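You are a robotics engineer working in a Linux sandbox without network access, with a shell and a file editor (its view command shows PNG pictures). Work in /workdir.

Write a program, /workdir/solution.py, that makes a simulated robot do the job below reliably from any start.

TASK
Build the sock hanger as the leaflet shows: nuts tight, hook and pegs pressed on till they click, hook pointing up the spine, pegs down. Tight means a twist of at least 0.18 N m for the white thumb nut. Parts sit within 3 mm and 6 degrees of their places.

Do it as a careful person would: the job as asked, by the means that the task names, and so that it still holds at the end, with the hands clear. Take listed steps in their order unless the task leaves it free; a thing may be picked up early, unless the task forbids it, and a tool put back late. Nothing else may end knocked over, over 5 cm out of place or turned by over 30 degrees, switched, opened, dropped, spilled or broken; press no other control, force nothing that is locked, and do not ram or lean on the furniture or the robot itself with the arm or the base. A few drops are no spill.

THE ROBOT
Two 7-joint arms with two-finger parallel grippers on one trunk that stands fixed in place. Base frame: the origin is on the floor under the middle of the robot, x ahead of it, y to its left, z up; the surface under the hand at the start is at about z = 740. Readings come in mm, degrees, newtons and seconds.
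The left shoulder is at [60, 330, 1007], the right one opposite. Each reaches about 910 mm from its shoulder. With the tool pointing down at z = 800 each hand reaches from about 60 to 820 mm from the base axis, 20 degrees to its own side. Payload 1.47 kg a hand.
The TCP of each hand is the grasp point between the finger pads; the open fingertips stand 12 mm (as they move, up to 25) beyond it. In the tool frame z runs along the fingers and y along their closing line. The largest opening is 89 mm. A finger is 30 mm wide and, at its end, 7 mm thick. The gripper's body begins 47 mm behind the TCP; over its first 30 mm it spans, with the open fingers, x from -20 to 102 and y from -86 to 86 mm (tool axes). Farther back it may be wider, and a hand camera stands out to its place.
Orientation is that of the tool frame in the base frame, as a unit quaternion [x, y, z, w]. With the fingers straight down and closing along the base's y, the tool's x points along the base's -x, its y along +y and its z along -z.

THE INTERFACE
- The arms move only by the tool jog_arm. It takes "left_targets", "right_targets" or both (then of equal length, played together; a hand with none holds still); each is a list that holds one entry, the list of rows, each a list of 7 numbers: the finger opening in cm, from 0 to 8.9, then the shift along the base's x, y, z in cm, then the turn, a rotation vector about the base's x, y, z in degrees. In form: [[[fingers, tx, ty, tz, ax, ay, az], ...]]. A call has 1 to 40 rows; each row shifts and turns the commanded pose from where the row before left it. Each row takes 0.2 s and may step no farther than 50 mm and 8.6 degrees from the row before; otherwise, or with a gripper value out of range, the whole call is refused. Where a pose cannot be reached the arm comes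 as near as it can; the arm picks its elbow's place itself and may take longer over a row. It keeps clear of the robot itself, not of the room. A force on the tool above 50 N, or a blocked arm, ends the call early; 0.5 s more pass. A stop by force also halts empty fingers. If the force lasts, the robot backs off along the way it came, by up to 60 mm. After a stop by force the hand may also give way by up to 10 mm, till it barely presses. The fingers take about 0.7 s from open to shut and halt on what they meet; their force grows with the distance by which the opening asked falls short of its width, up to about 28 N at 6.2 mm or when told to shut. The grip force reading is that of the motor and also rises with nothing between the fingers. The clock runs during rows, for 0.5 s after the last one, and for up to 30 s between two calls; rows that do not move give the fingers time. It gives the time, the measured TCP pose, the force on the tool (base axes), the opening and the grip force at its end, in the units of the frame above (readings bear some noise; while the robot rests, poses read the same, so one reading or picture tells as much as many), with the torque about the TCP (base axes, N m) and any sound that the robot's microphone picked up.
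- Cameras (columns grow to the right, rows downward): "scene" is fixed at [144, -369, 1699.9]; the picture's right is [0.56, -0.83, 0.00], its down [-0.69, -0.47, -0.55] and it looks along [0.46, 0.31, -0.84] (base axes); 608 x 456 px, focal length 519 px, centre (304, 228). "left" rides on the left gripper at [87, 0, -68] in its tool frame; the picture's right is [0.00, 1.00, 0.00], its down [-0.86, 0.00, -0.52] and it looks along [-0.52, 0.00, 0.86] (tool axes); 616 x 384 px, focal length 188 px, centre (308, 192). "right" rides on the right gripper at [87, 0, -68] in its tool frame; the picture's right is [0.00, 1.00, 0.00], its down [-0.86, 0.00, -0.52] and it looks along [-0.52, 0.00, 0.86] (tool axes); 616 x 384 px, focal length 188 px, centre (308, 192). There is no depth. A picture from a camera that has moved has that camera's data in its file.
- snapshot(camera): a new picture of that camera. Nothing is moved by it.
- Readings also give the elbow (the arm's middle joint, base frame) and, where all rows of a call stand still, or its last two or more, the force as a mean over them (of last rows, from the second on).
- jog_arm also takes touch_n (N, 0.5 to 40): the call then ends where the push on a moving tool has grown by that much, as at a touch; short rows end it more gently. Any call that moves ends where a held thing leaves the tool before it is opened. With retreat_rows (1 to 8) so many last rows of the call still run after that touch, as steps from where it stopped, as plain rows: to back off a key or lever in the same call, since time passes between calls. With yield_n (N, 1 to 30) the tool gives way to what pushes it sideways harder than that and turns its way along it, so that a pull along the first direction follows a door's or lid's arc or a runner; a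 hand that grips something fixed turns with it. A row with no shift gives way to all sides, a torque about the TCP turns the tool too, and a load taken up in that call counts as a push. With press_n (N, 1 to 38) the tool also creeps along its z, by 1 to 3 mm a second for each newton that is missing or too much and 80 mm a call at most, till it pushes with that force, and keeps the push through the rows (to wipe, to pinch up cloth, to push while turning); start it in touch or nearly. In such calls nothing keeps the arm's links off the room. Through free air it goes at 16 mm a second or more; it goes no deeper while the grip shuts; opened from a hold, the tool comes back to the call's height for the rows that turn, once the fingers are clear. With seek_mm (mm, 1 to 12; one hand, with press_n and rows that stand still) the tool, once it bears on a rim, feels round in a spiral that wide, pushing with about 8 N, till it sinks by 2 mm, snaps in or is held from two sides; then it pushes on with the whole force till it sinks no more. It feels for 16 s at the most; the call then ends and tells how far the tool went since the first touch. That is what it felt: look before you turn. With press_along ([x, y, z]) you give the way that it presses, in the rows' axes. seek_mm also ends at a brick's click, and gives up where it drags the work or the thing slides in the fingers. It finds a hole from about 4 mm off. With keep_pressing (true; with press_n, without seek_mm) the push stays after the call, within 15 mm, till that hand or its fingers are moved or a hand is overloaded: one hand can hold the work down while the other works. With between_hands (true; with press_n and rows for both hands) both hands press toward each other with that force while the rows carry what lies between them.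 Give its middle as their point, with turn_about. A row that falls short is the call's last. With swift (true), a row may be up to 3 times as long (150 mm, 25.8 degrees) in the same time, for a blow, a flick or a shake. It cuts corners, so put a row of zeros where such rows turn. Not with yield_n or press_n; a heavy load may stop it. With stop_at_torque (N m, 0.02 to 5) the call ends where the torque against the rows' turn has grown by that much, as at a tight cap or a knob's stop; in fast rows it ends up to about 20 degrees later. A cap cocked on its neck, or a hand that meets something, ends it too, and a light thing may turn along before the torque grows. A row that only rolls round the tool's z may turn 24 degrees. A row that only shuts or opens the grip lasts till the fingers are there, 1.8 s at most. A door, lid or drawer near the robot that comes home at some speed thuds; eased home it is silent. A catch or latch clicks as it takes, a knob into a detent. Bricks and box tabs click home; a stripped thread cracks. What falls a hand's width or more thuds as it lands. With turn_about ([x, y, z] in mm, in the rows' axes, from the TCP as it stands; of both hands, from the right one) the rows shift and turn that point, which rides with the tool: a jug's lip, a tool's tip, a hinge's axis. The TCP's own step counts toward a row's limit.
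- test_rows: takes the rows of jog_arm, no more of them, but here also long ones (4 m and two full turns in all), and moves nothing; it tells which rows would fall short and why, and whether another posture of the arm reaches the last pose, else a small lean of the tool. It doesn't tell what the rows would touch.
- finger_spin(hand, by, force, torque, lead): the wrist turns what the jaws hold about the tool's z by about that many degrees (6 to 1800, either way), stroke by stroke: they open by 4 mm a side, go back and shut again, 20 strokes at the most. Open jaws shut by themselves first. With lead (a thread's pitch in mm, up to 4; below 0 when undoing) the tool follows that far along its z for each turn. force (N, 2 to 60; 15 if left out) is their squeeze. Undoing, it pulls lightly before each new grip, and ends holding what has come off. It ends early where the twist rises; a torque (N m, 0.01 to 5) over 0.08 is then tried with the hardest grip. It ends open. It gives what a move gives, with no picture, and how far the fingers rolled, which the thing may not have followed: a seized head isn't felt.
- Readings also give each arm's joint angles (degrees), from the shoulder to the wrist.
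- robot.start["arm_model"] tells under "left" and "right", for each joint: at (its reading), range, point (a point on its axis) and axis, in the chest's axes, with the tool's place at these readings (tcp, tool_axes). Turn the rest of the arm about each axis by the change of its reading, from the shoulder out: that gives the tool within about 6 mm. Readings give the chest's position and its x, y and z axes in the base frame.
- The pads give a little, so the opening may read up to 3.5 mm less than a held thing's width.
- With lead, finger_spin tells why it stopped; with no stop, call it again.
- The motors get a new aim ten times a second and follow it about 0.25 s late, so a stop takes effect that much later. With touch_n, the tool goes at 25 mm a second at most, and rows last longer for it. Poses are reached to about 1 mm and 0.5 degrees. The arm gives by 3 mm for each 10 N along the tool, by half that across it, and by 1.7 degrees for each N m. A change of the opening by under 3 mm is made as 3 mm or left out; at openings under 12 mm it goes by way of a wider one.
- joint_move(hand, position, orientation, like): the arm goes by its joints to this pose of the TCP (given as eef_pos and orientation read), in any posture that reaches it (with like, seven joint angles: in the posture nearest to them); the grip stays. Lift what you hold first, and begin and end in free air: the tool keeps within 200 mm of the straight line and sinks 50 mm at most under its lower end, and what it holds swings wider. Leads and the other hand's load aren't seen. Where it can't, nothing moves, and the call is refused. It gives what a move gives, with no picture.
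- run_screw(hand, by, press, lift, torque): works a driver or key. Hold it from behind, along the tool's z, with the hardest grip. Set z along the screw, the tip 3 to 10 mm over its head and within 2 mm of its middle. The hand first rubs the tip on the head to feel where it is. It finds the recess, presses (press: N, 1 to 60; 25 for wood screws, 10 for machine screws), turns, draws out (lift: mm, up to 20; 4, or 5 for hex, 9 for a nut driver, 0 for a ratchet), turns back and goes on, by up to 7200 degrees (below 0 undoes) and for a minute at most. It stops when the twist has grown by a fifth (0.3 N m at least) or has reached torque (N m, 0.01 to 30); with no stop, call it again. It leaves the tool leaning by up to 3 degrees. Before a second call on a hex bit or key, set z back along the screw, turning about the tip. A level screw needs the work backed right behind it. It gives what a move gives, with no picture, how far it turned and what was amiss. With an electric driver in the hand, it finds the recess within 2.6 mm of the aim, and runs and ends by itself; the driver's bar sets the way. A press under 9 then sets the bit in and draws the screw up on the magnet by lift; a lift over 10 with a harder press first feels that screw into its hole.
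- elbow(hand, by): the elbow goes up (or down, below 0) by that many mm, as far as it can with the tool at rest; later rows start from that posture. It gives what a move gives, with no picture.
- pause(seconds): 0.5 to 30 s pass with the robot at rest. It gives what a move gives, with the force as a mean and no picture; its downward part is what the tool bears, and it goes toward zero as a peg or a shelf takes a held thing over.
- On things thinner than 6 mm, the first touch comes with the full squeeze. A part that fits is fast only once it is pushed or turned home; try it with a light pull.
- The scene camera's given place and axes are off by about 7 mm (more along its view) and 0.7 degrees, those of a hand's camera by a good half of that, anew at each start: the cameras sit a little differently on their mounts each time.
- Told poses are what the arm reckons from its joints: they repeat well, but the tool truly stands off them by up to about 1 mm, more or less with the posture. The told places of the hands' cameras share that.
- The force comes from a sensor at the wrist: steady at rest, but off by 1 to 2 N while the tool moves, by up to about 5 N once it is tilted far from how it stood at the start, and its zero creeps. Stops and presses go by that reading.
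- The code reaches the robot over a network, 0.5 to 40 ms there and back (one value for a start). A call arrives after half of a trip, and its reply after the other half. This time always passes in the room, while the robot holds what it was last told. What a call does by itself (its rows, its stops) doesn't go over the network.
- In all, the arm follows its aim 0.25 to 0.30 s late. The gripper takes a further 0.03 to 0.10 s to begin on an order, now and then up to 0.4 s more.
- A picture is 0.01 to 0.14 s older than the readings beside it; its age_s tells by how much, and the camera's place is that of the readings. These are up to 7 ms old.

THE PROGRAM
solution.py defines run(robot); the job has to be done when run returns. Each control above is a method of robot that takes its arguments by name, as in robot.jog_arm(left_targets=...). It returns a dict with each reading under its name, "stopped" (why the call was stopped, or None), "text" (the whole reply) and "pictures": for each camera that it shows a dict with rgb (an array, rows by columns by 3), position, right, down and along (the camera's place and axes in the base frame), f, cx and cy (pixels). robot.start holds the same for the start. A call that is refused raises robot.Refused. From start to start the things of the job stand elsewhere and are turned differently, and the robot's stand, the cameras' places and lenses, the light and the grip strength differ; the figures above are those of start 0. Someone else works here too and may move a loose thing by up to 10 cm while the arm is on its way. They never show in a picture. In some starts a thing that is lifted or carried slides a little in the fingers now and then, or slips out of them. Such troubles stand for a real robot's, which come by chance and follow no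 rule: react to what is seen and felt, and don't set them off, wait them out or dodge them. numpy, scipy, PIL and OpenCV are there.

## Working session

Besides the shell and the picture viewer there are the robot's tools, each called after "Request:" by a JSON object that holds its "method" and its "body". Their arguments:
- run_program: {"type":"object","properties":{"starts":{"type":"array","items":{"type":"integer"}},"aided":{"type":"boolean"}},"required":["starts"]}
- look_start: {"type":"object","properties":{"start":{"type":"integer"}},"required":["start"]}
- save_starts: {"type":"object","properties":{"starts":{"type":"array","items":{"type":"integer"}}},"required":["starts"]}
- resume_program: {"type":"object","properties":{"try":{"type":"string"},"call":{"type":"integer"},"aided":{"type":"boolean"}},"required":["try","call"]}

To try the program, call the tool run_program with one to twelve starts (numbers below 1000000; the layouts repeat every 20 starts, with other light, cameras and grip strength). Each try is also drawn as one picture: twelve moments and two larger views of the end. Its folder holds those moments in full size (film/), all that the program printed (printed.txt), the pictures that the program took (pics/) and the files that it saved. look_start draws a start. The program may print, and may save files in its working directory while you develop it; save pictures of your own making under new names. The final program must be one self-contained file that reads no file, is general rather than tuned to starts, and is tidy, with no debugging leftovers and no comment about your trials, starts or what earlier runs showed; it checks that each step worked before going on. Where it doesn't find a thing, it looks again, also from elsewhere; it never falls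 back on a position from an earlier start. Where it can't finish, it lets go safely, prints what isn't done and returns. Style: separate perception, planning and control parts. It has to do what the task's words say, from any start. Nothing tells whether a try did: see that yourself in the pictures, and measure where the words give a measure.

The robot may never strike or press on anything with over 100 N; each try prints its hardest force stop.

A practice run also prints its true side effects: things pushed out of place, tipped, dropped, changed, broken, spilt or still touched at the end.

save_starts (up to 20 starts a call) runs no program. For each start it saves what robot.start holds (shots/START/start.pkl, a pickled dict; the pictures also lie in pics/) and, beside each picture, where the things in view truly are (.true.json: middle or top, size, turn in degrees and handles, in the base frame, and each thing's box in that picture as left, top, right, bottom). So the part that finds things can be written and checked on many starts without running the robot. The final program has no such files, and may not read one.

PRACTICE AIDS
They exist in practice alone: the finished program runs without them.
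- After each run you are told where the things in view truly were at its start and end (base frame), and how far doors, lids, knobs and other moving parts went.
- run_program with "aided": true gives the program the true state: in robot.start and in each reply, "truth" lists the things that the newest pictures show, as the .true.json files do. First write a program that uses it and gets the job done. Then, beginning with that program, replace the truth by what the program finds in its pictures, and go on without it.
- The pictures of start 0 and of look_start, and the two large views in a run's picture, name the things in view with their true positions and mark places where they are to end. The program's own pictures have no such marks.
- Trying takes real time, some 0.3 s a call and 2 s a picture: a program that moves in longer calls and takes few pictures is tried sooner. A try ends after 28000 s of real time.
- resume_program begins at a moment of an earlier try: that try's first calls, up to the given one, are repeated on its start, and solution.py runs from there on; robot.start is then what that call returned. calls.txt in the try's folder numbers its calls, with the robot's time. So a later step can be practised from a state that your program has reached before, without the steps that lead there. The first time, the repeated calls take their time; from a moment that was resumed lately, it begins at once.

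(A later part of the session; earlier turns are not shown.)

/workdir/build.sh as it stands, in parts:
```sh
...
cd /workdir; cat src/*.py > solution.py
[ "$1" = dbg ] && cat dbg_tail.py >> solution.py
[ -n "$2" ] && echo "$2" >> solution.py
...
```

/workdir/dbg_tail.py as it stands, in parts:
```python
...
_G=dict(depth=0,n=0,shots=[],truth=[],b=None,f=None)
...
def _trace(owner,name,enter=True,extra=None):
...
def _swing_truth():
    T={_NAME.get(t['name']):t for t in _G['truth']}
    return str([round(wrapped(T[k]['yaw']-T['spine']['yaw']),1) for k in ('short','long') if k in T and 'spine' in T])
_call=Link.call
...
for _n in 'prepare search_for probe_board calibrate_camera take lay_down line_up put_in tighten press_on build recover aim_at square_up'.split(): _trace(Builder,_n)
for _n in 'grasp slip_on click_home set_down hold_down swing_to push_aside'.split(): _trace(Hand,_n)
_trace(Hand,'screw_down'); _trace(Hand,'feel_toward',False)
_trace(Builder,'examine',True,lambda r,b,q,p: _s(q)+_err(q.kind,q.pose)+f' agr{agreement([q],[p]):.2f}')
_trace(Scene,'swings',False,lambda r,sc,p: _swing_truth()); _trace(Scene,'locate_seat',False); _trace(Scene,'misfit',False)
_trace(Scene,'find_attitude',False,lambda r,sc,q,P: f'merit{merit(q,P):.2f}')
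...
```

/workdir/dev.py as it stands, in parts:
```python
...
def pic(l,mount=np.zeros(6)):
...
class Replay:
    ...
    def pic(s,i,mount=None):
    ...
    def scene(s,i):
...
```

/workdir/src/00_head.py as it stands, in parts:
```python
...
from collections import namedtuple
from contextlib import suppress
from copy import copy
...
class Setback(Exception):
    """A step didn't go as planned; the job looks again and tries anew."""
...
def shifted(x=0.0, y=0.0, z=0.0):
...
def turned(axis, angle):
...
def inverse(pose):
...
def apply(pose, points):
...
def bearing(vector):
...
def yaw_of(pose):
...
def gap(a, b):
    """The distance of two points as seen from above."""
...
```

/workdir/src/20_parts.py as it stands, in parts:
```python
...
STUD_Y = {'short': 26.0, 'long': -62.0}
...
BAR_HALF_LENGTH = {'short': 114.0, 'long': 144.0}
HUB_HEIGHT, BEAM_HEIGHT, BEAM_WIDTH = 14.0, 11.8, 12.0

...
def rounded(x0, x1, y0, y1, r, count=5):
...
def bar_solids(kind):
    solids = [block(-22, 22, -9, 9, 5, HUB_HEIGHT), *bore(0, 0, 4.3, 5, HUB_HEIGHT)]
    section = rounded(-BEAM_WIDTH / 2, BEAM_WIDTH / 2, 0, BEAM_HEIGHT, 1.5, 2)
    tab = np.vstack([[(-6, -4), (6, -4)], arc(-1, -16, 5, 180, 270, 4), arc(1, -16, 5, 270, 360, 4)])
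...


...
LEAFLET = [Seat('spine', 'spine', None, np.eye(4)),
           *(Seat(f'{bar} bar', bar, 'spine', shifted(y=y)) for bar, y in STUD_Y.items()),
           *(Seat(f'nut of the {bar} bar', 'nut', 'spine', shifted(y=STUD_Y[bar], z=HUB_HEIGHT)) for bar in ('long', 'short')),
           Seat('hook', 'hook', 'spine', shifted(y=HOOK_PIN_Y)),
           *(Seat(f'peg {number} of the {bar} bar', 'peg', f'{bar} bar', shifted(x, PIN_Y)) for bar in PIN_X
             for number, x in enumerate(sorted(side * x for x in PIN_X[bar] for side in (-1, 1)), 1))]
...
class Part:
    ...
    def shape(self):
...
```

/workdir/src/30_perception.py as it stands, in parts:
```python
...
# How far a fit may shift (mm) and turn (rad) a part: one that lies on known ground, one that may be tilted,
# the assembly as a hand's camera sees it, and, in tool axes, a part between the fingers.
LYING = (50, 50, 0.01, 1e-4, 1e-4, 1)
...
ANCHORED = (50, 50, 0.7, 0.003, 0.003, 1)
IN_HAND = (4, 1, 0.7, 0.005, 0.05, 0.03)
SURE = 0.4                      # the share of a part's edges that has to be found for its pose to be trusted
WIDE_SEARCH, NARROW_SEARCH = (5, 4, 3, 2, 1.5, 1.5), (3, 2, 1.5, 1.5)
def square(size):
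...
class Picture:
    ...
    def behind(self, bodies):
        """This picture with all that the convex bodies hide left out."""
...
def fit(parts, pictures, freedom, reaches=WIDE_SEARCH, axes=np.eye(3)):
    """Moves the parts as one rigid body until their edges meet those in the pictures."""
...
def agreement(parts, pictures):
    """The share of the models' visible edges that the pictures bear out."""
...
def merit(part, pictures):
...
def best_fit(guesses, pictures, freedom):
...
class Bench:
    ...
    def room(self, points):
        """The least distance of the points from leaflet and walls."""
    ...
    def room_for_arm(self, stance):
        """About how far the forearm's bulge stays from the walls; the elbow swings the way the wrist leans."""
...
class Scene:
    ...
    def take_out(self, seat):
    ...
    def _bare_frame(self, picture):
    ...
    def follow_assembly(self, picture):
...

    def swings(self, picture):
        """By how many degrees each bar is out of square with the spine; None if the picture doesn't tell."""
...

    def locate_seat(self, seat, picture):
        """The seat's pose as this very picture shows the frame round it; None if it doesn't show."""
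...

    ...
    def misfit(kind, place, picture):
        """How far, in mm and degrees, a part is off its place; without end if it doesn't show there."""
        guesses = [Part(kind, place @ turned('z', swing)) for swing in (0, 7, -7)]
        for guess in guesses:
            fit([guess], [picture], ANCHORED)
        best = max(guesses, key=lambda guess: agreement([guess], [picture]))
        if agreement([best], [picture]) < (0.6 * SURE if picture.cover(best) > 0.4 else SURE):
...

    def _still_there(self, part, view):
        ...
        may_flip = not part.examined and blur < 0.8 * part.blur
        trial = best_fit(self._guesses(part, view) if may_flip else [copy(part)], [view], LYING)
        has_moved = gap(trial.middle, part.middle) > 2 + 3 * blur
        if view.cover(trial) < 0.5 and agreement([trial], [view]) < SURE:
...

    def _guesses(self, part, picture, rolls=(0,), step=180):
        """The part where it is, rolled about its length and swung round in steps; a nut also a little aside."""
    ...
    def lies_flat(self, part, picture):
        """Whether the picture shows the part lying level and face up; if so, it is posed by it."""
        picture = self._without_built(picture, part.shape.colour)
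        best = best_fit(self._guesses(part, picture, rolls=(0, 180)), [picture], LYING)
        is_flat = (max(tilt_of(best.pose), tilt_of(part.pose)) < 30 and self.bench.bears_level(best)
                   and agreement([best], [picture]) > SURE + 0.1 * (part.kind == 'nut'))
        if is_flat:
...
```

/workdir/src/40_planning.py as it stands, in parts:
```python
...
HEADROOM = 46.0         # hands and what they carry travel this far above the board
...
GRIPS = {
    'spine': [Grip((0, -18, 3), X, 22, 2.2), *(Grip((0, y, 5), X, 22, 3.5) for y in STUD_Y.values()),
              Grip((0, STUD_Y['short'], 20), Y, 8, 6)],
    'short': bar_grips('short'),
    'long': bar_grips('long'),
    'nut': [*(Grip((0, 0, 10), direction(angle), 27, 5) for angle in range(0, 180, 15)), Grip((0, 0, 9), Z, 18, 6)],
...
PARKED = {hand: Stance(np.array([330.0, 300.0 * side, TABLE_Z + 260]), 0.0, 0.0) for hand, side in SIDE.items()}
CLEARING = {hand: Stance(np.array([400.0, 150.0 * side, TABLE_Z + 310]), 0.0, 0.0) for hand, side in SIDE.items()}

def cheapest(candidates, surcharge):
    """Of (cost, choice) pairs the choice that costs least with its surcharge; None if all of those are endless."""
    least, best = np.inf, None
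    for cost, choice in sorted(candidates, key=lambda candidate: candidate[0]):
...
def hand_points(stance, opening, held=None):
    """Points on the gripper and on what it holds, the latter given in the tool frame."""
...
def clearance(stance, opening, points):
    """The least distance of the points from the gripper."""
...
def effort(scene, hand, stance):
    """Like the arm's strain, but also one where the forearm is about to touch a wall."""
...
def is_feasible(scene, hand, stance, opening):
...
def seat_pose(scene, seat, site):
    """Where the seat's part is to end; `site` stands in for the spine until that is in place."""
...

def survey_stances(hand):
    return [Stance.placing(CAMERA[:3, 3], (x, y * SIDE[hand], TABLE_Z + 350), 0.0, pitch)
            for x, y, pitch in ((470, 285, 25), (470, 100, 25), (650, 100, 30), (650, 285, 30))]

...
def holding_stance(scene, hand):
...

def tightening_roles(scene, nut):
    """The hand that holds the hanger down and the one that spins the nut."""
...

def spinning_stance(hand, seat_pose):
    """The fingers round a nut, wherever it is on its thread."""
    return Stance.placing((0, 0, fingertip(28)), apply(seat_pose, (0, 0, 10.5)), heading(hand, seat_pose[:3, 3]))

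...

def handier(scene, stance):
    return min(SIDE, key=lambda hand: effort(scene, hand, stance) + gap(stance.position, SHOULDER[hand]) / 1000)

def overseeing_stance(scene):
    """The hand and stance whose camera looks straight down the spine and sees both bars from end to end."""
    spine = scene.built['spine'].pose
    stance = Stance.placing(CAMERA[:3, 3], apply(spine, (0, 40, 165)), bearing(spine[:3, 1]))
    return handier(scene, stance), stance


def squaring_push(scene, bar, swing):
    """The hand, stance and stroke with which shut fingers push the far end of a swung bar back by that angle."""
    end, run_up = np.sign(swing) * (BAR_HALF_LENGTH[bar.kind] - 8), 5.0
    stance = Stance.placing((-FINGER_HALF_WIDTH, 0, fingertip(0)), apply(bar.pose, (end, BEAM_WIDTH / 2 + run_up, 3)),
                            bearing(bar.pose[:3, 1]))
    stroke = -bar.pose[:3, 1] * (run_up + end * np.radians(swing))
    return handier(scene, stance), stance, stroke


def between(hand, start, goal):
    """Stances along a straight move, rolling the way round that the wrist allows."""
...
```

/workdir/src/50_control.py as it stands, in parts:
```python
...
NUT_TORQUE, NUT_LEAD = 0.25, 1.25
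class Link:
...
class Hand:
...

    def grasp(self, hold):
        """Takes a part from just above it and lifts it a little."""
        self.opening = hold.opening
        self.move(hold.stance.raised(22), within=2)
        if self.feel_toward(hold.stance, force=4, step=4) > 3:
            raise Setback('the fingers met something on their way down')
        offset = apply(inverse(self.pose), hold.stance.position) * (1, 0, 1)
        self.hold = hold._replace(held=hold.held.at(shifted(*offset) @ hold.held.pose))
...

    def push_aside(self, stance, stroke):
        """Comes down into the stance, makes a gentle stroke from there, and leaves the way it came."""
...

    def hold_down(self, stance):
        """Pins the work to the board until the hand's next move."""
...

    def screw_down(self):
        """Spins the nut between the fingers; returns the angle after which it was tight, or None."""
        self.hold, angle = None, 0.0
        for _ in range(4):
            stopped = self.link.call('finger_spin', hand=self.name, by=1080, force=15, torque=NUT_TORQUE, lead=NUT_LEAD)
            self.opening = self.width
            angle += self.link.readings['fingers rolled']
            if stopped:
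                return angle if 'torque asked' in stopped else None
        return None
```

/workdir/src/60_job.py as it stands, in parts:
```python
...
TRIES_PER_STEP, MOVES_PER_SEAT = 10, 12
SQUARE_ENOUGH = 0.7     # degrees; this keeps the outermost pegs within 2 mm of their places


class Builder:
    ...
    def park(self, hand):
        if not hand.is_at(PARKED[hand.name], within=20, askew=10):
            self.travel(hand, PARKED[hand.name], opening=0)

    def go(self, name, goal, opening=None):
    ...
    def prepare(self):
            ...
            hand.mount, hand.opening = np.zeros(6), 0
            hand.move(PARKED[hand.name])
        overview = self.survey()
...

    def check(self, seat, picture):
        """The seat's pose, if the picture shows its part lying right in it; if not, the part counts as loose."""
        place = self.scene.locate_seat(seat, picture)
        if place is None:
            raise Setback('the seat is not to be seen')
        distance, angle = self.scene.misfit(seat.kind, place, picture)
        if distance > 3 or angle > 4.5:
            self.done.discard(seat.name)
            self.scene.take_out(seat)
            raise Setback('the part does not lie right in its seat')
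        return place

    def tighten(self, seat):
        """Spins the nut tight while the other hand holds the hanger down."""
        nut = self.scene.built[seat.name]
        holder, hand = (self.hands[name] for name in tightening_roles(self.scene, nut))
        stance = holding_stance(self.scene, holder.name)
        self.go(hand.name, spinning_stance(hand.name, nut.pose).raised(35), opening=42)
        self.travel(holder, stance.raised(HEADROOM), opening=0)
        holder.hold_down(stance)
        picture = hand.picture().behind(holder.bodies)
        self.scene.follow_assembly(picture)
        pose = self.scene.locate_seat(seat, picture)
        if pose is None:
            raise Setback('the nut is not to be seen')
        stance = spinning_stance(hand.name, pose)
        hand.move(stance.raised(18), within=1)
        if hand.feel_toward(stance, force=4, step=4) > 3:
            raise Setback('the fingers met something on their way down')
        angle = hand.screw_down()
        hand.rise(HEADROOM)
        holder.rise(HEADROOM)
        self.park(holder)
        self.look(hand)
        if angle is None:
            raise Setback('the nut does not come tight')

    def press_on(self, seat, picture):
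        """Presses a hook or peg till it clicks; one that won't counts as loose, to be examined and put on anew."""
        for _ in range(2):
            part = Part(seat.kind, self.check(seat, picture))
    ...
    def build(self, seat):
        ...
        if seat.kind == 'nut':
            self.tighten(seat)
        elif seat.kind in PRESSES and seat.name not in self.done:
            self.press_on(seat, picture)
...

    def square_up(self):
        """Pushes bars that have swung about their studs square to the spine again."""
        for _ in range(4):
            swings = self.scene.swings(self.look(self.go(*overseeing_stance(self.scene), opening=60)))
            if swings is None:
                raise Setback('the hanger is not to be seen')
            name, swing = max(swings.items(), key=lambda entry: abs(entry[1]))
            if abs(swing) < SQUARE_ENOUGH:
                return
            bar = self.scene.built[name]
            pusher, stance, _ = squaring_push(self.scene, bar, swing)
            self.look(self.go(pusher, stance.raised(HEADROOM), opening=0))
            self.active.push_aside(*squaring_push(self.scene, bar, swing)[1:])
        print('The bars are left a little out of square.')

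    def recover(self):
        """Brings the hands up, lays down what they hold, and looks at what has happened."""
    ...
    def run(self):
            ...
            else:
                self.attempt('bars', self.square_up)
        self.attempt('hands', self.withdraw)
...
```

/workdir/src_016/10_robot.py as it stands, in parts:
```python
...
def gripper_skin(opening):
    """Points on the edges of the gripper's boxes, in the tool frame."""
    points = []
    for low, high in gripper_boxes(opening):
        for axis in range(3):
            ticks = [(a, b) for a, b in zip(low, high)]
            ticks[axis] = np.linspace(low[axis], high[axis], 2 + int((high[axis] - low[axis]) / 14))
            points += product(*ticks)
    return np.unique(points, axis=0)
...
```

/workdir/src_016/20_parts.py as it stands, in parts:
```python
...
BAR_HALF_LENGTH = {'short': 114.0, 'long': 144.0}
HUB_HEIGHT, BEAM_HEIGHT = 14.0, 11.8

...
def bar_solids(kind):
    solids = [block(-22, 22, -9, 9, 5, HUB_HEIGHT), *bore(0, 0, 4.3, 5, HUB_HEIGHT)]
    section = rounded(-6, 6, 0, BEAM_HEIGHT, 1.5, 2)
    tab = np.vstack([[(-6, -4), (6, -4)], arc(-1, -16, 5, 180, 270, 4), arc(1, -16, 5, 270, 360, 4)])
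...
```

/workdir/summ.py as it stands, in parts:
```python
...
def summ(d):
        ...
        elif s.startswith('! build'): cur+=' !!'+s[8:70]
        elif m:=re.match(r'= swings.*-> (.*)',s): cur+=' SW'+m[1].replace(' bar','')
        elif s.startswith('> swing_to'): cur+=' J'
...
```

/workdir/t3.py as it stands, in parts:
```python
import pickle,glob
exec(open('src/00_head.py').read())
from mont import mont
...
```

View /workdir/v/walls.png

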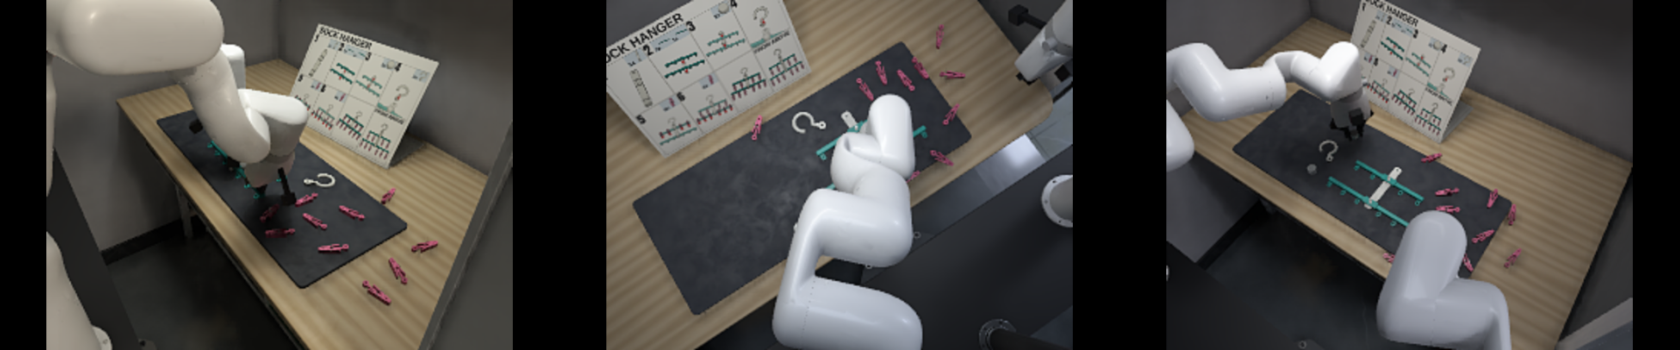

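```bash
cd /workdir; cat > t25.py <<'EOF'
from t22 import *
import re
for d in sorted(glob.glob('runs/020_start*')):
    R=Replay(d); b=R.scene(len(R.S)-1).bench; E={'left':[],'right':[]}
    for l in open(d+'/trace.txt'):
        if m:=re.search(r'#\d+ \w+ (left|right) .* q (\[.*?\])',l):
            J=joints_xyz(M[m[1]],eval(m[2])); E[m[1]].append(np.r_[J[3],J[4]])
    print(d[5:],[round(w[0][3]) for w in b.walls],*[f"{h} elbow {max(E[h],key=lambda e:abs(e[1]))[:3].round()} wrist {max(E[h],key=lambda e:abs(e[4]))[3:].round()}" for h in ('right','left')])
for h in SIDE:
  for x,y,z in ((330,300,260),(380,300,260),(420,300,230),(380,250,260),(400,280,200),(440,300,200),(380,330,160),(400,330,200)):
    st=Stance(np.array([x,y*SIDE[h],740.+z]),0.,0.); q=easy_joints(h,M[h],st); J=joints_xyz(M[h],q); print(h,x,y,z,q.round(),J[3].round(),J[4].round())
  break
EOF
python3 t25.py; grep -n "PARKED =" src_016/*.py; python3 -c "
import cv2,numpy as np,glob
ims=[cv2.imread(sorted(glob.glob(f'runs/020_start{s}/film/*'))[k]) for s,k in ((4,2),(4,-1),(15,-1))]
cv2.imwrite('v/walls.png',np.hstack([cv2.resize(i,(560,int(560*i.shape[0]/i.shape[1]))) for i in ims]))"
```

```text
dict_keys(['at', 'range', 'point', 'axis', 'slides', 'tcp', 'tool_axes']) [[ 60.  330.    0. ]
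 [ 60.  330.    0. ]
 [  6.2 378.8 283.8]
 [ 46.4 347.7 296.8]
 [322.3 132.7 328.6]
 [322.3 132.7 328.6]
 [382.1  85.7 231.7]] [[ 0.    0.   -1.  ]
 [ 0.67  0.74  0.  ]
 [ 0.18 -0.17 -0.97]
 [ 0.62  0.79 -0.02]
 [-0.78  0.61  0.13]
 [ 0.62  0.79 -0.  ]
 [-0.    0.    1.  ]] [[-175.0, 175.0], [-116.0, 118.0], [-175.0, 175.0], [-3.0, 181.0], [-175.0, 175.0], [-95.0, 178.0], [-175.0, 175.0]]
020_start0 [558, 666] right elbow [ -63. -472. 1238.] wrist [ 538. -375. 1059.] left elbow [  -4.  557. 1188.] wrist [ 618.  477. 1071.]
020_start12 [558, 672] right elbow [ -50. -498. 1226.] wrist [ 526. -359. 1036.] left elbow [ -22.  536. 1206.] wrist [ 428.  437. 1069.]
020_start15 [459, 771] right elbow [ -65. -463. 1242.] wrist [ 260. -333. 1266.] left elbow [  -6.  559. 1186.] wrist [ 419.  553. 1072.]
020_start16 [653, 577] right elbow [ -38. -515. 1218.] wrist [ 605. -468. 1061.] left elbow [ -54.  475. 1241.] wrist [ 261.  337. 1246.]
020_start17 [462, 771] right elbow [ -38. -515. 1218.] wrist [ 266. -343. 1248.] left elbow [ -48.  495. 1230.] wrist [ 347.  501. 1078.]
020_start18 [657, 567] right elbow [ -54. -486. 1234.] wrist [ 606. -475. 1059.] left elbow [ -46.  476. 1244.] wrist [ 260.  334. 1272.]
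020_start3 [558, 672] right elbow [ -37. -521. 1214.] wrist [ 381. -366. 1058.] left elbow [  -7.  553. 1192.] wrist [ 523.  464. 1079.]
020_start4 [476, 762] right elbow [ -26. -534. 1206.] wrist [ 270. -348. 1245.] left elbow [ -14.  547. 1197.] wrist [ 456.  490. 1095.]
020_start5 [657, 572] right elbow [ -57. -483. 1234.] wrist [ 582. -473. 1065.] left elbow [ -24.  477. 1252.] wrist [ 393.  357. 1078.]
020_start6 [561, 669] right elbow [ -65. -465. 1241.] wrist [ 640. -395. 1058.] left elbow [ -35.  518. 1218.] wrist [ 549.  393. 1078.]
020_start7 [657, 570] right elbow [ -62. -467. 1241.] wrist [ 402. -446. 1060.] left elbow [ -27.  475. 1252.] wrist [ 554.  381. 1076.]
020_start8 [558, 669] right elbow [ -33. -522. 1214.] wrist [ 651. -371. 1062.] left elbow [ -14.  547. 1197.] wrist [ 468.  482. 1067.]
left 330 300 260 [ 41. -47. -26. 146. -19.  79.  27.] [ -63.  468. 1241.] [ 262.  334. 1247.]
left 380 300 260 [ 37. -34. -26. 139. -15.  73.  20.] [ -27.  425. 1275.] [ 308.  326. 1247.]
left 420 300 230 [ 34. -24. -26. 137. -11.  65.  14.] [  11.  390. 1294.] [ 346.  319. 1217.]
left 380 250 260 [ 47. -33. -27. 138. -15.  73.  28.] [  -4.  434. 1278.] [ 313.  286. 1247.]
left 400 280 200 [ 37. -26. -26. 144. -13.  60.  19.] [   6.  399. 1291.] [ 328.  305. 1187.]
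left 440 300 200 [ 32. -17. -26. 137.  -9.  58.  12.] [  38.  370. 1301.] [ 365.  315. 1187.]
left 380 330 160 [ 25. -27. -25. 152. -14.  54.  11.] [ -12.  389. 1290.] [ 305.  345. 1147.]
left 400 330 200 [ 27. -26. -25. 144. -12.  60.  11.] [  -7.  389. 1291.] [ 325.  344. 1187.]
src_016/40_planning.py:37:PARKED = {hand: Stance(np.array([330.0, 330.0 * side, TABLE_Z + 260]), 0.0, 0.0) for hand, side in SIDE.items()}
```

View /workdir/v/walls.png

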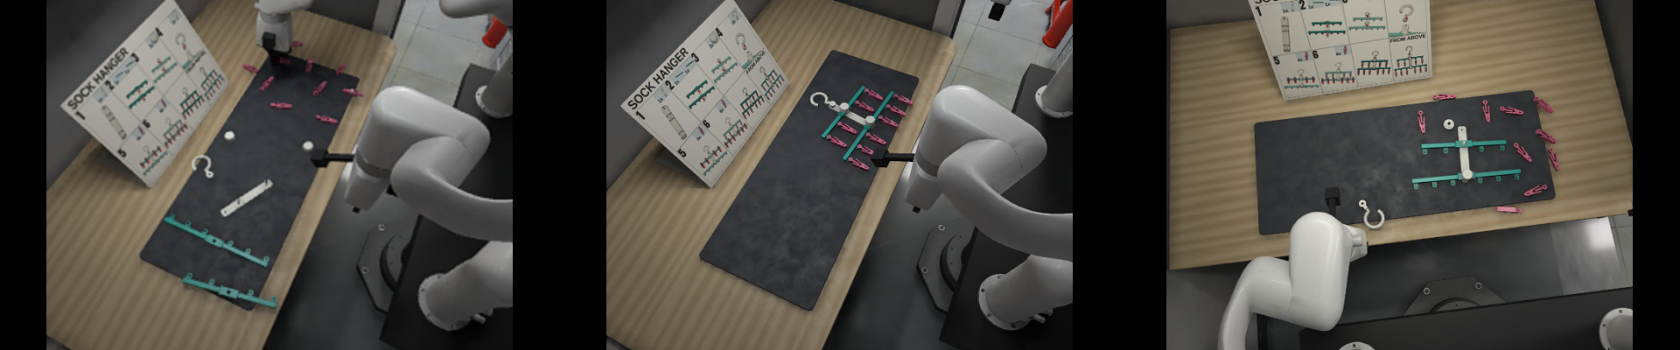

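```bash
cd /workdir; sed -i 's/^print(M\[.*$//' t22.py; cat > t25.py <<'EOF'
from t22 import *
import re,sys
for d in sorted(glob.glob(f'runs/{sys.argv[1]}_start*')):
    R=Replay(d); b=R.scene(len(R.S)-1).bench; E={'left':[],'right':[]}
    for l in open(d+'/trace.txt'):
        if m:=re.search(r'#(\d+) \w+ (left|right) .*?(\[[-\d.,]*\]) F.* q (\[.*?\])',l):
            J=joints_xyz(M[m[2]],eval(m[4])); p=np.array(eval(m[3]))
            if len(sys.argv)>2 and p[2]>975: continue
            E[m[2]].append((round(abs(J[3][1])),int(m[1]),p.round().astype(int).tolist(),eval(m[4])[:3]))
    print(d[9:],[round(w[0][3]) for w in b.walls],*[f"{h[0]} {max(E[h])}" for h in ('right','left')])
EOF
python3 t25.py 020 low; grep -B6 -A3 "falls short" runs/020_start17/trace.txt | head -12 | cut -c1-170; head -14 runs/020_start5/trace.txt | cut -c1-140
```

```text
start0 [558, 666] r (329, 425, [670, -191, 827], [-2, 60, 12]) l (513, 77, [691, 452, 822], [129, -66, -111])
start12 [558, 672] r (392, 435, [386, -235, 827], [66, -16, -52]) l (347, 88, [501, 460, 828], [-2, 11, -15])
start15 [459, 771] r (293, 282, [487, -145, 838], [35, 8, -20]) l (481, 204, [611, 260, 781], [134, -56, -115])
start16 [653, 577] r (342, 35, [416, -242, 832], [41, -7, -28]) l (314, 45, [601, 310, 850], [8, 21, -6])
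start17 [462, 771] r (401, 456, [308, -130, 824], [83, -20, -47]) l (356, 84, [411, 538, 829], [7, 2, -38])
start18 [657, 567] r (400, 392, [376, -240, 826], [63, -18, -50]) l (466, 114, [450, 244, 956], [65, -34, -44])
start3 [558, 672] r (344, 404, [409, -233, 823], [48, -7, -34]) l (517, 79, [594, 438, 830], [114, -46, -114])
start4 [476, 762] r (315, 41, [746, -262, 832], [2, 54, 6]) l (354, 93, [521, 529, 845], [-2, 16, -22])
start5 [657, 572] r (356, 350, [573, -503, 766], [-3, 32, -17]) l (329, 91, [467, 367, 833], [34, 2, -39])
start6 [561, 669] r (320, 491, [618, -192, 826], [0, 31, 11]) l (504, 116, [439, 251, 821], [101, -40, -89])
start7 [657, 570] r (367, 37, [399, -248, 833], [53, -12, -40]) l (319, 89, [558, 364, 827], [10, 17, -14])
start8 [558, 669] r (310, 379, [497, -306, 850], [44, 5, -41]) l (525, 86, [540, 463, 822], [102, -42, -110])
 1039.5     #439 picture 78 left
 1039.5     > examine ( <peg [302,-133,746] y-59 t0> )
 1039.5       > aim_at ( [302.08,-133.14,745.55] )
 1043.1         #440 jog_arm left 18  [301.2,-140.6,825.1] F [-0.4,-0.9,0.6] w 0.0 q [75,38,-19,87,16,78,3]    
 1043.9         #441 jog_arm left 3  [301.2,-140.5,825.0] F [-0.4,-0.9,0.5] w 0.0 q [75,38,-19,87,16,78,3]    
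 1044.7         #442 jog_arm left 3  [301.2,-140.5,825.1] F [-0.4,-0.9,0.5] w 0.0 q [75,38,-19,87,16,78,3]    
 1044.7       ! aim_at the left hand falls short
 1044.7     ! examine the left hand falls short
 1044.7   ! take the left hand falls short
 1044.7 ! build the left hand falls short
 1044.7 > recover ()
 1044.7   #443 picture 79 left
    0.0 > prepare ()
    5.4   #1 jog_arm left 24  [329.0,301.1,999.9] F [0.1,0.1,0.0] w 0.0 q [-7,-43,10,147,7,76,-2]    
   10.8   #2 jog_arm right 24  [331.5,-300.7,999.8] F [0.1,0.2,0.2] w 0.0 q [-6,-42,9,146,6,75,-1]    
   11.8   #3 jog_arm left 2  [329.4,300.8,1025.0] F [-0.1,-0.1,0.2] w 0.0 q [-7,-42,10,142,7,80,-1]    
   11.8   > swing_to (left [329.4,300.8,1025.0]f-0p-0)
   13.5     #4 joint_move left 0  [329.5,300.6,1024.8] F [0.0,0.1,0.2] w 0.0 q [40,-47,-24,142,-18,83,26]    
   13.5   < swing_to  -> None 
   15.1   #5 jog_arm left 5  [419.7,285.0,991.7] F [0.1,0.0,0.1] w 0.0 q [36,-45,-25,155,-33,46,33]    
   15.1   #6 picture 0 left
   17.0   #7 jog_arm left 6  [419.9,100.0,991.9] F [-0.1,-0.1,0.1] w 0.0 q [46,-23,-7,142,-27,44,56]    
   17.0   #8 picture 1 left
   18.0   #9 jog_arm left 2  [419.4,100.1,1007.9] F [0.1,-0.2,0.0] w 0.0 q [46,-24,-7,140,-26,46,55]    
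   18.0   > swing_to (left [419.4,100.1,1007.9]f-0p25)
   19.3     #10 joint_move left 0  [419.5,99.8,1007.7] F [-0.1,-0.1,0.2] w 0.0 q [73,-27,-30,139,-39,52,65]    
```

```bash
cd /workdir; cat > t26.py <<'EOF'
from dev import *
import re
ON_STUD=(0.7,0.7,1.5,0.003,0.003,1)
for d in sorted(glob.glob('runs/020_start*')):
    R=Replay(d); out=[]; seat=None; state=0
    for l in open(d+'/trace.txt'):
        if m:=re.search(r'> build \( (.*)\)',l): seat=next(s for s in LEAFLET if s.name==m[1]); state=0
        if seat is None or seat.kind!='nut': continue
        if '< put_in' in l or '> tighten' in l: state=1
        if '< screw_down' in l: state=2
        if state and (m:=re.search(r'picture (\d+)',l)):
            i=int(m[1]); sc=R.scene(i); p=R.pic(i)
            if seat.name not in sc.built: continue
            sc.follow_assembly(p); place=sc.locate_seat(seat,p)
            if place is None: out.append('noseat'); continue
            G=[Part('nut',place@shifted(z=z)) for z in (0,4,8)]
            for g in G: fit([g],[p],ON_STUD,NARROW_SEARCH)
            g=max(G,key=lambda g:agreement([g],[p]))
            out.append(f"{'pq'[state-1]}z{g.pose[2,3]-place[2,3]:.1f}/{gap(g.pose[:3,3],place[:3,3]):.1f}/a{agreement([g],[p]):.2f}")
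    print(d[9:],*out[:12])
EOF
python3 t26.py
```

```text
start0 pz7.1/0.6/a0.68 pz7.0/0.5/a0.75 qz0.3/0.1/a0.66 pz6.7/0.6/a0.62 pz7.0/0.6/a0.61 qz-0.2/0.3/a0.57
start12 pz6.9/0.5/a0.51 pz6.9/0.6/a0.62 qz-0.4/0.2/a0.42 pz7.0/0.6/a0.52 pz7.0/0.5/a0.57 qz-0.3/0.3/a0.55
start15 pz7.4/0.3/a0.48 pz7.5/0.3/a0.52 qz0.2/0.1/a0.46 pz-0.0/0.0/a0.06 pz4.1/0.1/a0.09 qz8.4/0.1/a0.10 qz8.3/0.1/a0.13 pz4.0/0.1/a0.11 qz4.2/0.1/a0.12 qz4.2/0.1/a0.13 pz3.8/0.1/a0.12 qz4.2/0.1/a0.14
start16 pz7.2/0.3/a0.35 pz7.1/0.5/a0.56 qz-0.2/0.2/a0.40 pz7.9/0.5/a0.54 pz7.6/0.4/a0.43 qz0.5/0.1/a0.53
start17 pz7.7/0.4/a0.60 pz7.8/0.4/a0.64 qz-0.2/0.3/a0.39 pz7.9/0.2/a0.59 pz7.6/0.5/a0.51 qz2.2/0.6/a0.61
start18 pz7.7/0.2/a0.74 pz7.3/0.4/a0.74 qz-0.3/0.2/a0.68 pz7.3/0.4/a0.71 pz7.2/0.4/a0.69 qz-0.2/0.2/a0.67
start3 pz4.4/0.3/a0.37 pz6.5/0.7/a0.56 qz-0.6/0.4/a0.46 pz7.0/0.5/a0.61 pz4.5/0.3/a0.40 qz-0.8/0.5/a0.50
start4 pz7.5/0.3/a0.51 pz7.4/0.3/a0.63 qz0.6/0.3/a0.52 pz8.1/0.4/a0.46 pz7.7/0.2/a0.49 qz-0.2/0.2/a0.50
start5 pz7.4/0.6/a0.73 pz7.5/0.4/a0.73 qz-0.4/0.3/a0.47 pz7.5/0.4/a0.61 pz7.1/0.6/a0.60 qz-0.5/0.4/a0.52
start6 pz7.3/0.5/a0.67 pz7.2/0.5/a0.71 qz-0.1/0.3/a0.41 pz7.1/0.6/a0.55 pz7.2/0.6/a0.50 qz-0.2/0.3/a0.53
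start7 pz7.3/0.5/a0.62 pz7.4/0.5/a0.69 qz-0.2/0.3/a0.38 pz7.7/0.5/a0.61 pz7.7/0.7/a0.56 qz0.4/0.3/a0.59
start8 pz6.9/0.5/a0.71 pz6.6/0.6/a0.74 qz-0.1/0.2/a0.74 pz7.0/0.4/a0.67 pz6.7/0.5/a0.63 qz-0.7/0.4/a0.59
```

```bash
cd /workdir; python3 - <<'EOF'
def sub(path, old, new, n=1):
    s=open(path).read(); assert s.count(old)==n,(path,old,s.count(old)); open(path,'w').write(s.replace(old,new))
def cut(path, a, b, new=''):
    s=open(path).read(); i=s.index(a); j=s.index(b,i); open(path,'w').write(s[:i]+new+s[j:])

# robot
sub('src/10_robot.py', '''    """Points on the edges of the gripper's boxes, in the tool frame."""
    points = []
    for low, high in gripper_boxes(opening):
        for axis in range(3):
            ticks = [(a, b) for a, b in zip(low, high)]
            ticks[axis] = np.linspace(low[axis], high[axis], 2 + int((high[axis] - low[axis]) / 14))
''', '''    """Points on the edges of the gripper's boxes, closest on the fingertips, in the tool frame."""
    points = []
    for low, high in gripper_boxes(opening):
        spacing = 4 if high[2] == fingertip(opening) else 14
        for axis in range(3):
            ticks = list(zip(low, high))
            ticks[axis] = np.linspace(low[axis], high[axis], 2 + int((high[axis] - low[axis]) / spacing))
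''')
sub('src/20_parts.py', "HUB_HEIGHT, BEAM_HEIGHT, BEAM_WIDTH = 14.0, 11.8, 12.0", "HUB_HEIGHT, BEAM_HEIGHT = 14.0, 11.8")
sub('src/20_parts.py', "section = rounded(-BEAM_WIDTH / 2, BEAM_WIDTH / 2, 0, BEAM_HEIGHT, 1.5, 2)", "section = rounded(-6, 6, 0, BEAM_HEIGHT, 1.5, 2)")

# perception
P='src/30_perception.py'
sub(P, '''# the assembly as a hand's camera sees it, and, in tool axes, a part between the fingers.''', '''# the assembly as a hand's camera sees it, a nut on its stud, and, in tool axes, a part between the fingers.''')
sub(P, "IN_HAND = (", "ON_STUD = (0.7, 0.7, 1.5, 0.003, 0.003, 1e-4)\nIN_HAND = (")
sub(P, '''        guesses = [Part(kind, place @ turned('z', swing)) for swing in (0, 7, -7)]
        for guess in guesses:
            fit([guess], [picture], ANCHORED)
''', '''        ways = [shifted(z=z) for z in (0, 4, 8)] if kind == 'nut' else [turned('z', swing) for swing in (0, 7, -7)]
        guesses = [Part(kind, place @ way) for way in ways]
        for guess in guesses:
            fit([guess], [picture], ON_STUD if kind == 'nut' else ANCHORED)
''')
cut(P, "    def swings(self, picture):", "    def locate_seat(", '''    def swing_of(self, kind, picture):
        """By how many degrees a bar is out of square with the spine; None if the picture doesn't tell."""
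        bare, frame = self._bare_frame(picture), [copy(part) for part in self.frame]
        fit(frame, [bare], LYING)
        spine, bar = frame[0], next(part for part in frame if part.kind == kind)
        between_bars = bare.behind([body for part in frame[1:] for body in part.bodies])
        for part, view in ((spine, between_bars), (bar, bare)):
            fit([part], [view], LYING, NARROW_SEARCH)
            if agreement([part], [view]) < 0.6 * SURE:
                return None
        return yaw_of(inverse(spine.pose) @ bar.pose)

''')
sub(P, '''        trial = best_fit(self._guesses(part, view) if may_flip else [copy(part)], [view], LYING)
''', '''        unmoved = copy(part)
        fit([unmoved], [view], LYING, NARROW_SEARCH)
        trial = best_fit(self._guesses(part, view) if may_flip else [copy(part)], [view], LYING)
        trial = max(trial, unmoved, key=lambda guess: merit(guess, [view]))
''')
sub(P, '''        """Whether the picture shows the part lying level and face up; if so, it is posed by it."""
''', '''        """Whether the picture shows the part lying level and face up; if so, it is posed by it."""
        if part.kind == 'nut':      # from one place it looks much the same however it lies
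            return False
''')
sub(P, '''                   and agreement([best], [picture]) > SURE + 0.1 * (part.kind == 'nut'))''', '''                   and agreement([best], [picture]) > SURE)''')

# planning
Q='src/40_planning.py'
cut(Q, "PARKED = {", "\n\ndef cheapest", "CLEARING = {hand: Stance(np.array([470.0, 190.0 * side, TABLE_Z + 300]), 0.0, 0.0) for hand, side in SIDE.items()}\n")
sub(Q, "for x, y, pitch in ((470, 285, 25), (470, 100, 25), (650, 100, 30), (650, 285, 30))]", "for x, y, pitch in ((530, 285, 15), (530, 100, 15), (670, 100, 30), (670, 285, 30))]")
sub(Q, '''def survey_stances(hand):''', '''def parking_stance(scene, hand):
    """Out of the other hand's way, and far enough ahead that the elbow doesn't swing back and out to a wall."""
    stances = [Stance(np.array([490.0, y * SIDE[hand], TABLE_Z + 250]), 0.0, 0.0) for y in range(400, 279, -20)]
    return next((stance for stance in stances if scene and scene.bench.room_for_arm(stance) > 50), stances[-1])


def survey_stances(hand):''')
cut(Q, "def tightening_roles(", "def spinning_stance(", '''def two_handed_roles(scene, stance_of):
    """The hand that holds the hanger down and the one that works on it, in the stance that `stance_of` gives it."""
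    roles = [(holder, worker) for holder, worker in (('right', 'left'), ('left', 'right'))
             if holding_stance(scene, holder) and is_feasible(scene, worker, stance_of(worker), 0)]
    if not roles:
        raise Setback('the hands cannot both get at the hanger')
    return min(roles, key=lambda role: gap(stance_of(role[1]).position, SHOULDER[role[1]]) - 60 * (role[1] == 'left'))


''')
cut(Q, "def handier(", "def between(", '''def overseeing_stance(scene):
    """The hand and stance whose camera looks along the spine and sees the bars from end to end."""
    spine = scene.built['spine'].pose
    stance = Stance.placing(CAMERA[:3, 3], apply(spine, (0, 40, 165)), bearing(spine[:3, 1]))
    return min(SIDE, key=lambda hand: effort(scene, hand, stance) + gap(stance.position, SHOULDER[hand]) / 1000), stance


def squaring_stance(scene, turn=0.0):
    """The fingers round the spine between its bars, turned by so much about the stud of the long bar."""
    grip, stud = GRIPS['spine'][0], shifted(y=STUD_Y['long'])
    spine = scene.built['spine'].pose @ stud @ turned('z', turn) @ inverse(stud)
    return Stance.placing((0, 0, fingertip(grip.width) - grip.below), apply(spine, grip.point), bearing(spine[:3, 1]))


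''')

# control
C='src/50_control.py'
cut(C, "    def push_aside(", "    def hold_down(")
sub(C, '''    def grasp(self, hold):
        """Takes a part from just above it and lifts it a little."""
        self.opening = hold.opening
        self.move(hold.stance.raised(22), within=2)
        if self.feel_toward(hold.stance, force=4, step=4) > 3:
            raise Setback('the fingers met something on their way down')
''', '''    def reach_down(self, stance):
        """Brings the open fingers down round something, from just above it."""
        self.move(stance.raised(22), within=1.5)
        if self.feel_toward(stance, force=4, step=4) > 3:
            raise Setback('the fingers met something on their way down')

    def grasp(self, hold):
        """Takes a part from just above it and lifts it a little."""
        self.opening = hold.opening
        self.reach_down(hold.stance)
''')
sub(C, '''    def screw_down(self):
        """Spins the nut between the fingers; returns the angle after which it was tight, or None."""
        self.hold, angle = None, 0.0
        for _ in range(4):
            stopped = self.link.call('finger_spin', hand=self.name, by=1080, force=15, torque=NUT_TORQUE, lead=NUT_LEAD)
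            self.opening = self.width
            angle += self.link.readings['fingers rolled']
            if stopped:
                return angle if 'torque asked' in stopped else None
        return None
''', '''    def screw_down(self):
        """Spins the nut between the fingers; tells whether it came tight."""
        for _ in range(4):
            stopped = self.link.call('finger_spin', hand=self.name, by=1080, force=15, torque=NUT_TORQUE, lead=NUT_LEAD)
            self.opening = self.width
            if stopped:
                return 'torque asked' in stopped
        return False

    def wrench(self, stance):
        """Grips what is between the fingers, takes it along into the stance, and lets go."""
        opening = self.opening
        self.set_fingers(0)
        try:
            self.move(stance)
        finally:
            self.set_fingers(opening)
''')

# job
J='src/60_job.py'
sub(J, '''        if not hand.is_at(PARKED[hand.name], within=20, askew=10):
            self.travel(hand, PARKED[hand.name], opening=0)
''', '''        stance = parking_stance(self.scene, hand.name)
        if not hand.is_at(stance, within=20, askew=10):
            self.travel(hand, stance, opening=0)
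''')
sub(J, "hand.move(PARKED[hand.name])", "hand.move(parking_stance(None, hand.name))")
cut(J, "    def check(self, seat, picture):", "    def press_on(", '''    def check(self, seat, picture):
        """The seat's pose, if a first or second look shows its part lying right in it; else the part counts as loose."""
        for is_second in (False, True):
            if is_second:
                picture = self.look_at(self.scene.built[seat.name].middle)
            if (place := self.scene.locate_seat(seat, picture)) is not None:
                distance, angle = self.scene.misfit(seat.kind, place, picture)
                if distance < 3 and angle < 4.5:
                    return place
        if place is None:
            raise Setback('the seat is not to be seen')
        self.done.discard(seat.name)
        self.scene.take_out(seat)
        raise Setback('the part does not lie right in its seat')

    @contextmanager
    def hanger_held_down(self, stance_of, opening):
        """While one hand pins the long bar, gives the other, which waits over its stance, and its picture."""
        holder, hand = (self.hands[name] for name in two_handed_roles(self.scene, stance_of))
        stance = holding_stance(self.scene, holder.name)
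        self.go(hand.name, stance_of(hand.name).raised(HEADROOM), opening)
        self.travel(holder, stance.raised(HEADROOM), opening=0)
        holder.hold_down(stance)
        picture = hand.picture().behind(holder.bodies)
        self.scene.follow_assembly(picture)
        yield hand, picture
        hand.rise(HEADROOM)
        holder.rise(HEADROOM)
        self.park(holder)

    def tighten(self, seat, picture):
        nut_pose = self.check(seat, picture)
        with self.hanger_held_down(partial(spinning_stance, nut_pose), opening=42) as (hand, picture):
            if (nut_pose := self.scene.locate_seat(seat, picture)) is None:
                raise Setback('the nut is not to be seen')
            hand.reach_down(spinning_stance(nut_pose, hand.name))
            is_tight = hand.screw_down()
        self.look(hand)
        if not is_tight:
            raise Setback('the nut does not come tight')

''')
sub(Q, "def spinning_stance(hand, seat_pose):", "def spinning_stance(place, hand):")
sub(Q, "apply(seat_pose, (0, 0, 10.5)), heading(hand, seat_pose[:3, 3]))", "apply(place, (0, 0, 10.5)), heading(hand, place[:3, 3]))")
sub(J, "            self.tighten(seat)\n", "            self.tighten(seat, picture)\n")
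cut(J, "    def square_up(self):", "    def recover(", '''    def square_up(self):
        """Turns the spine square to the long bar again, which swings on its stud when the nuts are tightened."""
        for _ in range(4):
            swing = self.scene.swing_of('long', self.look(self.go(*overseeing_stance(self.scene), opening=60)))
            if swing is None:
                raise Setback('the hanger is not to be seen')
            if abs(swing) < SQUARE_ENOUGH:
                return
            with self.hanger_held_down(lambda name: squaring_stance(self.scene), opening=36) as (hand, _):
                hand.reach_down(squaring_stance(self.scene))
                hand.wrench(squaring_stance(self.scene, swing + np.sign(swing) * WRIST_GIVE))
        print('The long bar is left a little out of square.')

''')
sub(J, "SQUARE_ENOUGH = 0.7     # degrees; this keeps the outermost pegs within 2 mm of their places\n", "SQUARE_ENOUGH = 0.9     # degrees; this keeps the outermost pegs within about 2 mm of their places\nWRIST_GIVE = 0.7        # degrees, when it turns the spine against the friction under a nut\n")
sub(J, "self.attempt('bars', self.square_up)", "self.attempt('long bar', self.square_up)")
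sub('src/00_head.py', "from contextlib import suppress", "from contextlib import contextmanager, suppress")

s=open('dbg_tail.py').read()
s=s.replace("swing_to push_aside'","swing_to wrench'").replace("_trace(Scene,'swings',False,lambda r,sc,p: _swing_truth())","_trace(Scene,'swing_of',False,lambda r,sc,k,p: _swing_truth())")
s=s.replace("if k in T and 'spine' in T])","if k in T and 'spine' in T]+[t['yaw']-T['spine']['yaw'] for t in _G['truth'] if 'nut' in t['name'] and 'spine' in T])")
open('dbg_tail.py','w').write(s)
s=open('summ.py').read().replace("'= swings.*","'= swing_of.*"); open('summ.py','w').write(s)
EOF
grep -n "PARKED\|tightening_roles" src/*.py; ./build.sh dbg; cat > t20.py <<'EOF'
from t22 import *
for d in sorted(glob.glob('runs/020_start*'))+sorted(glob.glob('runs/016_start*')):
    R=Replay(d); sc=R.scene(len(R.S)-1); out=[]
    for h in SIDE:
        st=parking_stance(sc,h); q=easy_joints(h,M[h],st); out.append(f"{h[0]} y{st.position[1]:.0f} room{sc.bench.room(hand_points(st,0)):.0f} j2 {q[1]:.0f} elb{joints_xyz(M[h],q)[3][1]:.0f} cl{sc.bench.room(hand_points(CLEARING[h],0)):.0f} sv{min(sc.bench.room(hand_points(s,0)) for s in survey_stances(h)):.0f}")
    if len(sc.built)>10:
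        out.append(two_handed_roles(sc,lambda n:squaring_stance(sc))); out.append(round(clearance(squaring_stance(sc),36,np.vstack([q.cloud for q in sc.parts if q.kind!='spine'])),1))
    print(d[5:],*out)
for st in survey_stances('left')+[CLEARING['left']]:
    q=easy_joints('left',M['left'],st); print(q.round(),joints_xyz(M['left'],q)[3].round(),strain('left',st))
print(len(gripper_skin(30)))
EOF
python3 t20.py
```

```text
2280 solution.py
020_start0 l y400 room201 j2 -8 elb348 cl411 sv287 r y-380 room113 j2 -9 elb-349 cl303 sv208 ('right', 'left') 11.4
020_start12 l y400 room207 j2 -8 elb348 cl381 sv248 r y-380 room113 j2 -9 elb-349 cl303 sv208 ('right', 'left') 11.3
020_start15 l y400 room302 j2 -8 elb348 cl362 sv228 r y-280 room116 j2 -9 elb-348 cl206 sv111
020_start16 l y400 room106 j2 -8 elb348 cl317 sv220 r y-400 room192 j2 -8 elb-348 cl352 sv212 ('right', 'left') 10.6
020_start17 l y400 room207 j2 -8 elb348 cl248 sv117 r y-300 room97 j2 -9 elb-349 cl207 sv112 ('right', 'left') 11.2
020_start18 l y400 room102 j2 -8 elb348 cl312 sv217 r y-400 room192 j2 -8 elb-348 cl371 sv240 ('right', 'left') 11.4
020_start3 l y400 room207 j2 -8 elb348 cl352 sv211 r y-380 room113 j2 -9 elb-349 cl286 sv173 ('right', 'left') 10.9
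020_start4 l y400 room304 j2 -8 elb348 cl415 sv282 r y-300 room103 j2 -9 elb-349 cl213 sv117 ('right', 'left') 11.3
020_start5 l y400 room104 j2 -8 elb348 cl315 sv219 r y-400 room195 j2 -8 elb-348 cl405 sv309 ('right', 'left') 11.3
020_start6 l y400 room204 j2 -8 elb348 cl414 sv294 r y-380 room116 j2 -9 elb-349 cl306 sv211 ('right', 'left') 11.2
020_start7 l y400 room105 j2 -8 elb348 cl315 sv209 r y-400 room192 j2 -8 elb-348 cl367 sv232 ('right', 'left') 10.9
020_start8 l y400 room204 j2 -8 elb348 cl409 sv276 r y-380 room113 j2 -9 elb-349 cl303 sv208 ('right', 'left') 11.3
016_start1 l y400 room300 j2 -8 elb348 cl368 sv232 r y-280 room114 j2 -9 elb-348 cl204 sv109 ('right', 'left') 11.3
016_start10 l y400 room156 j2 -8 elb348 cl281 sv142 r y-400 room144 j2 -8 elb-348 cl331 sv192 ('right', 'left') 11.3
016_start11 l y400 room305 j2 -8 elb348 cl385 sv254 r y-300 room97 j2 -9 elb-349 cl207 sv112 ('right', 'left') 11.0
016_start13 l y400 room157 j2 -8 elb348 cl365 sv227 r y-400 room142 j2 -8 elb-348 cl352 sv256 ('right', 'left') 11.3
016_start14 l y400 room191 j2 -8 elb348 cl250 sv113 r y-400 room99 j2 -8 elb-348 cl287 sv150 ('right', 'left') 11.3
016_start15 l y400 room300 j2 -8 elb348 cl362 sv228 r y-300 room115 j2 -9 elb-349 cl225 sv130
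016_start17 l y400 room206 j2 -8 elb348 cl247 sv116 r y-300 room97 j2 -9 elb-349 cl207 sv111
016_start19 l y400 room261 j2 -8 elb348 cl436 sv300 r y-340 room104 j2 -9 elb-350 cl253 sv157 ('right', 'left') 10.7
016_start2 l y400 room300 j2 -8 elb348 cl369 sv232 r y-280 room117 j2 -9 elb-348 cl207 sv112 ('right', 'left') 11.1
016_start4 l y400 room289 j2 -8 elb348 cl408 sv277 r y-300 room107 j2 -9 elb-349 cl218 sv120
016_start6 l y400 room204 j2 -8 elb348 cl414 sv294 r y-400 room99 j2 -8 elb-348 cl309 sv214
016_start9 l y400 room252 j2 -8 elb348 cl416 sv281 r y-340 room108 j2 -9 elb-350 cl258 sv162 ('right', 'left') 10.7
[ 37. -28. -26. 139. -19.  52.  21.] [  -1.  405. 1288.] 0
[ 67. -13. -31. 127. -19.  54.  45.] [  76.  363. 1302.] 0
[ 55.  11. -32. 112. -12.  31.  34.] [ 142.  263. 1285.] 0.09965653097933176
[ 31.   1. -27. 124.  -5.  25.   9.] [ 117.  323. 1299.] 0.43919109789132665
[ 50. -10. -28. 115.  -5.  75.  23.] [  75.  351. 1304.] 0
564
```

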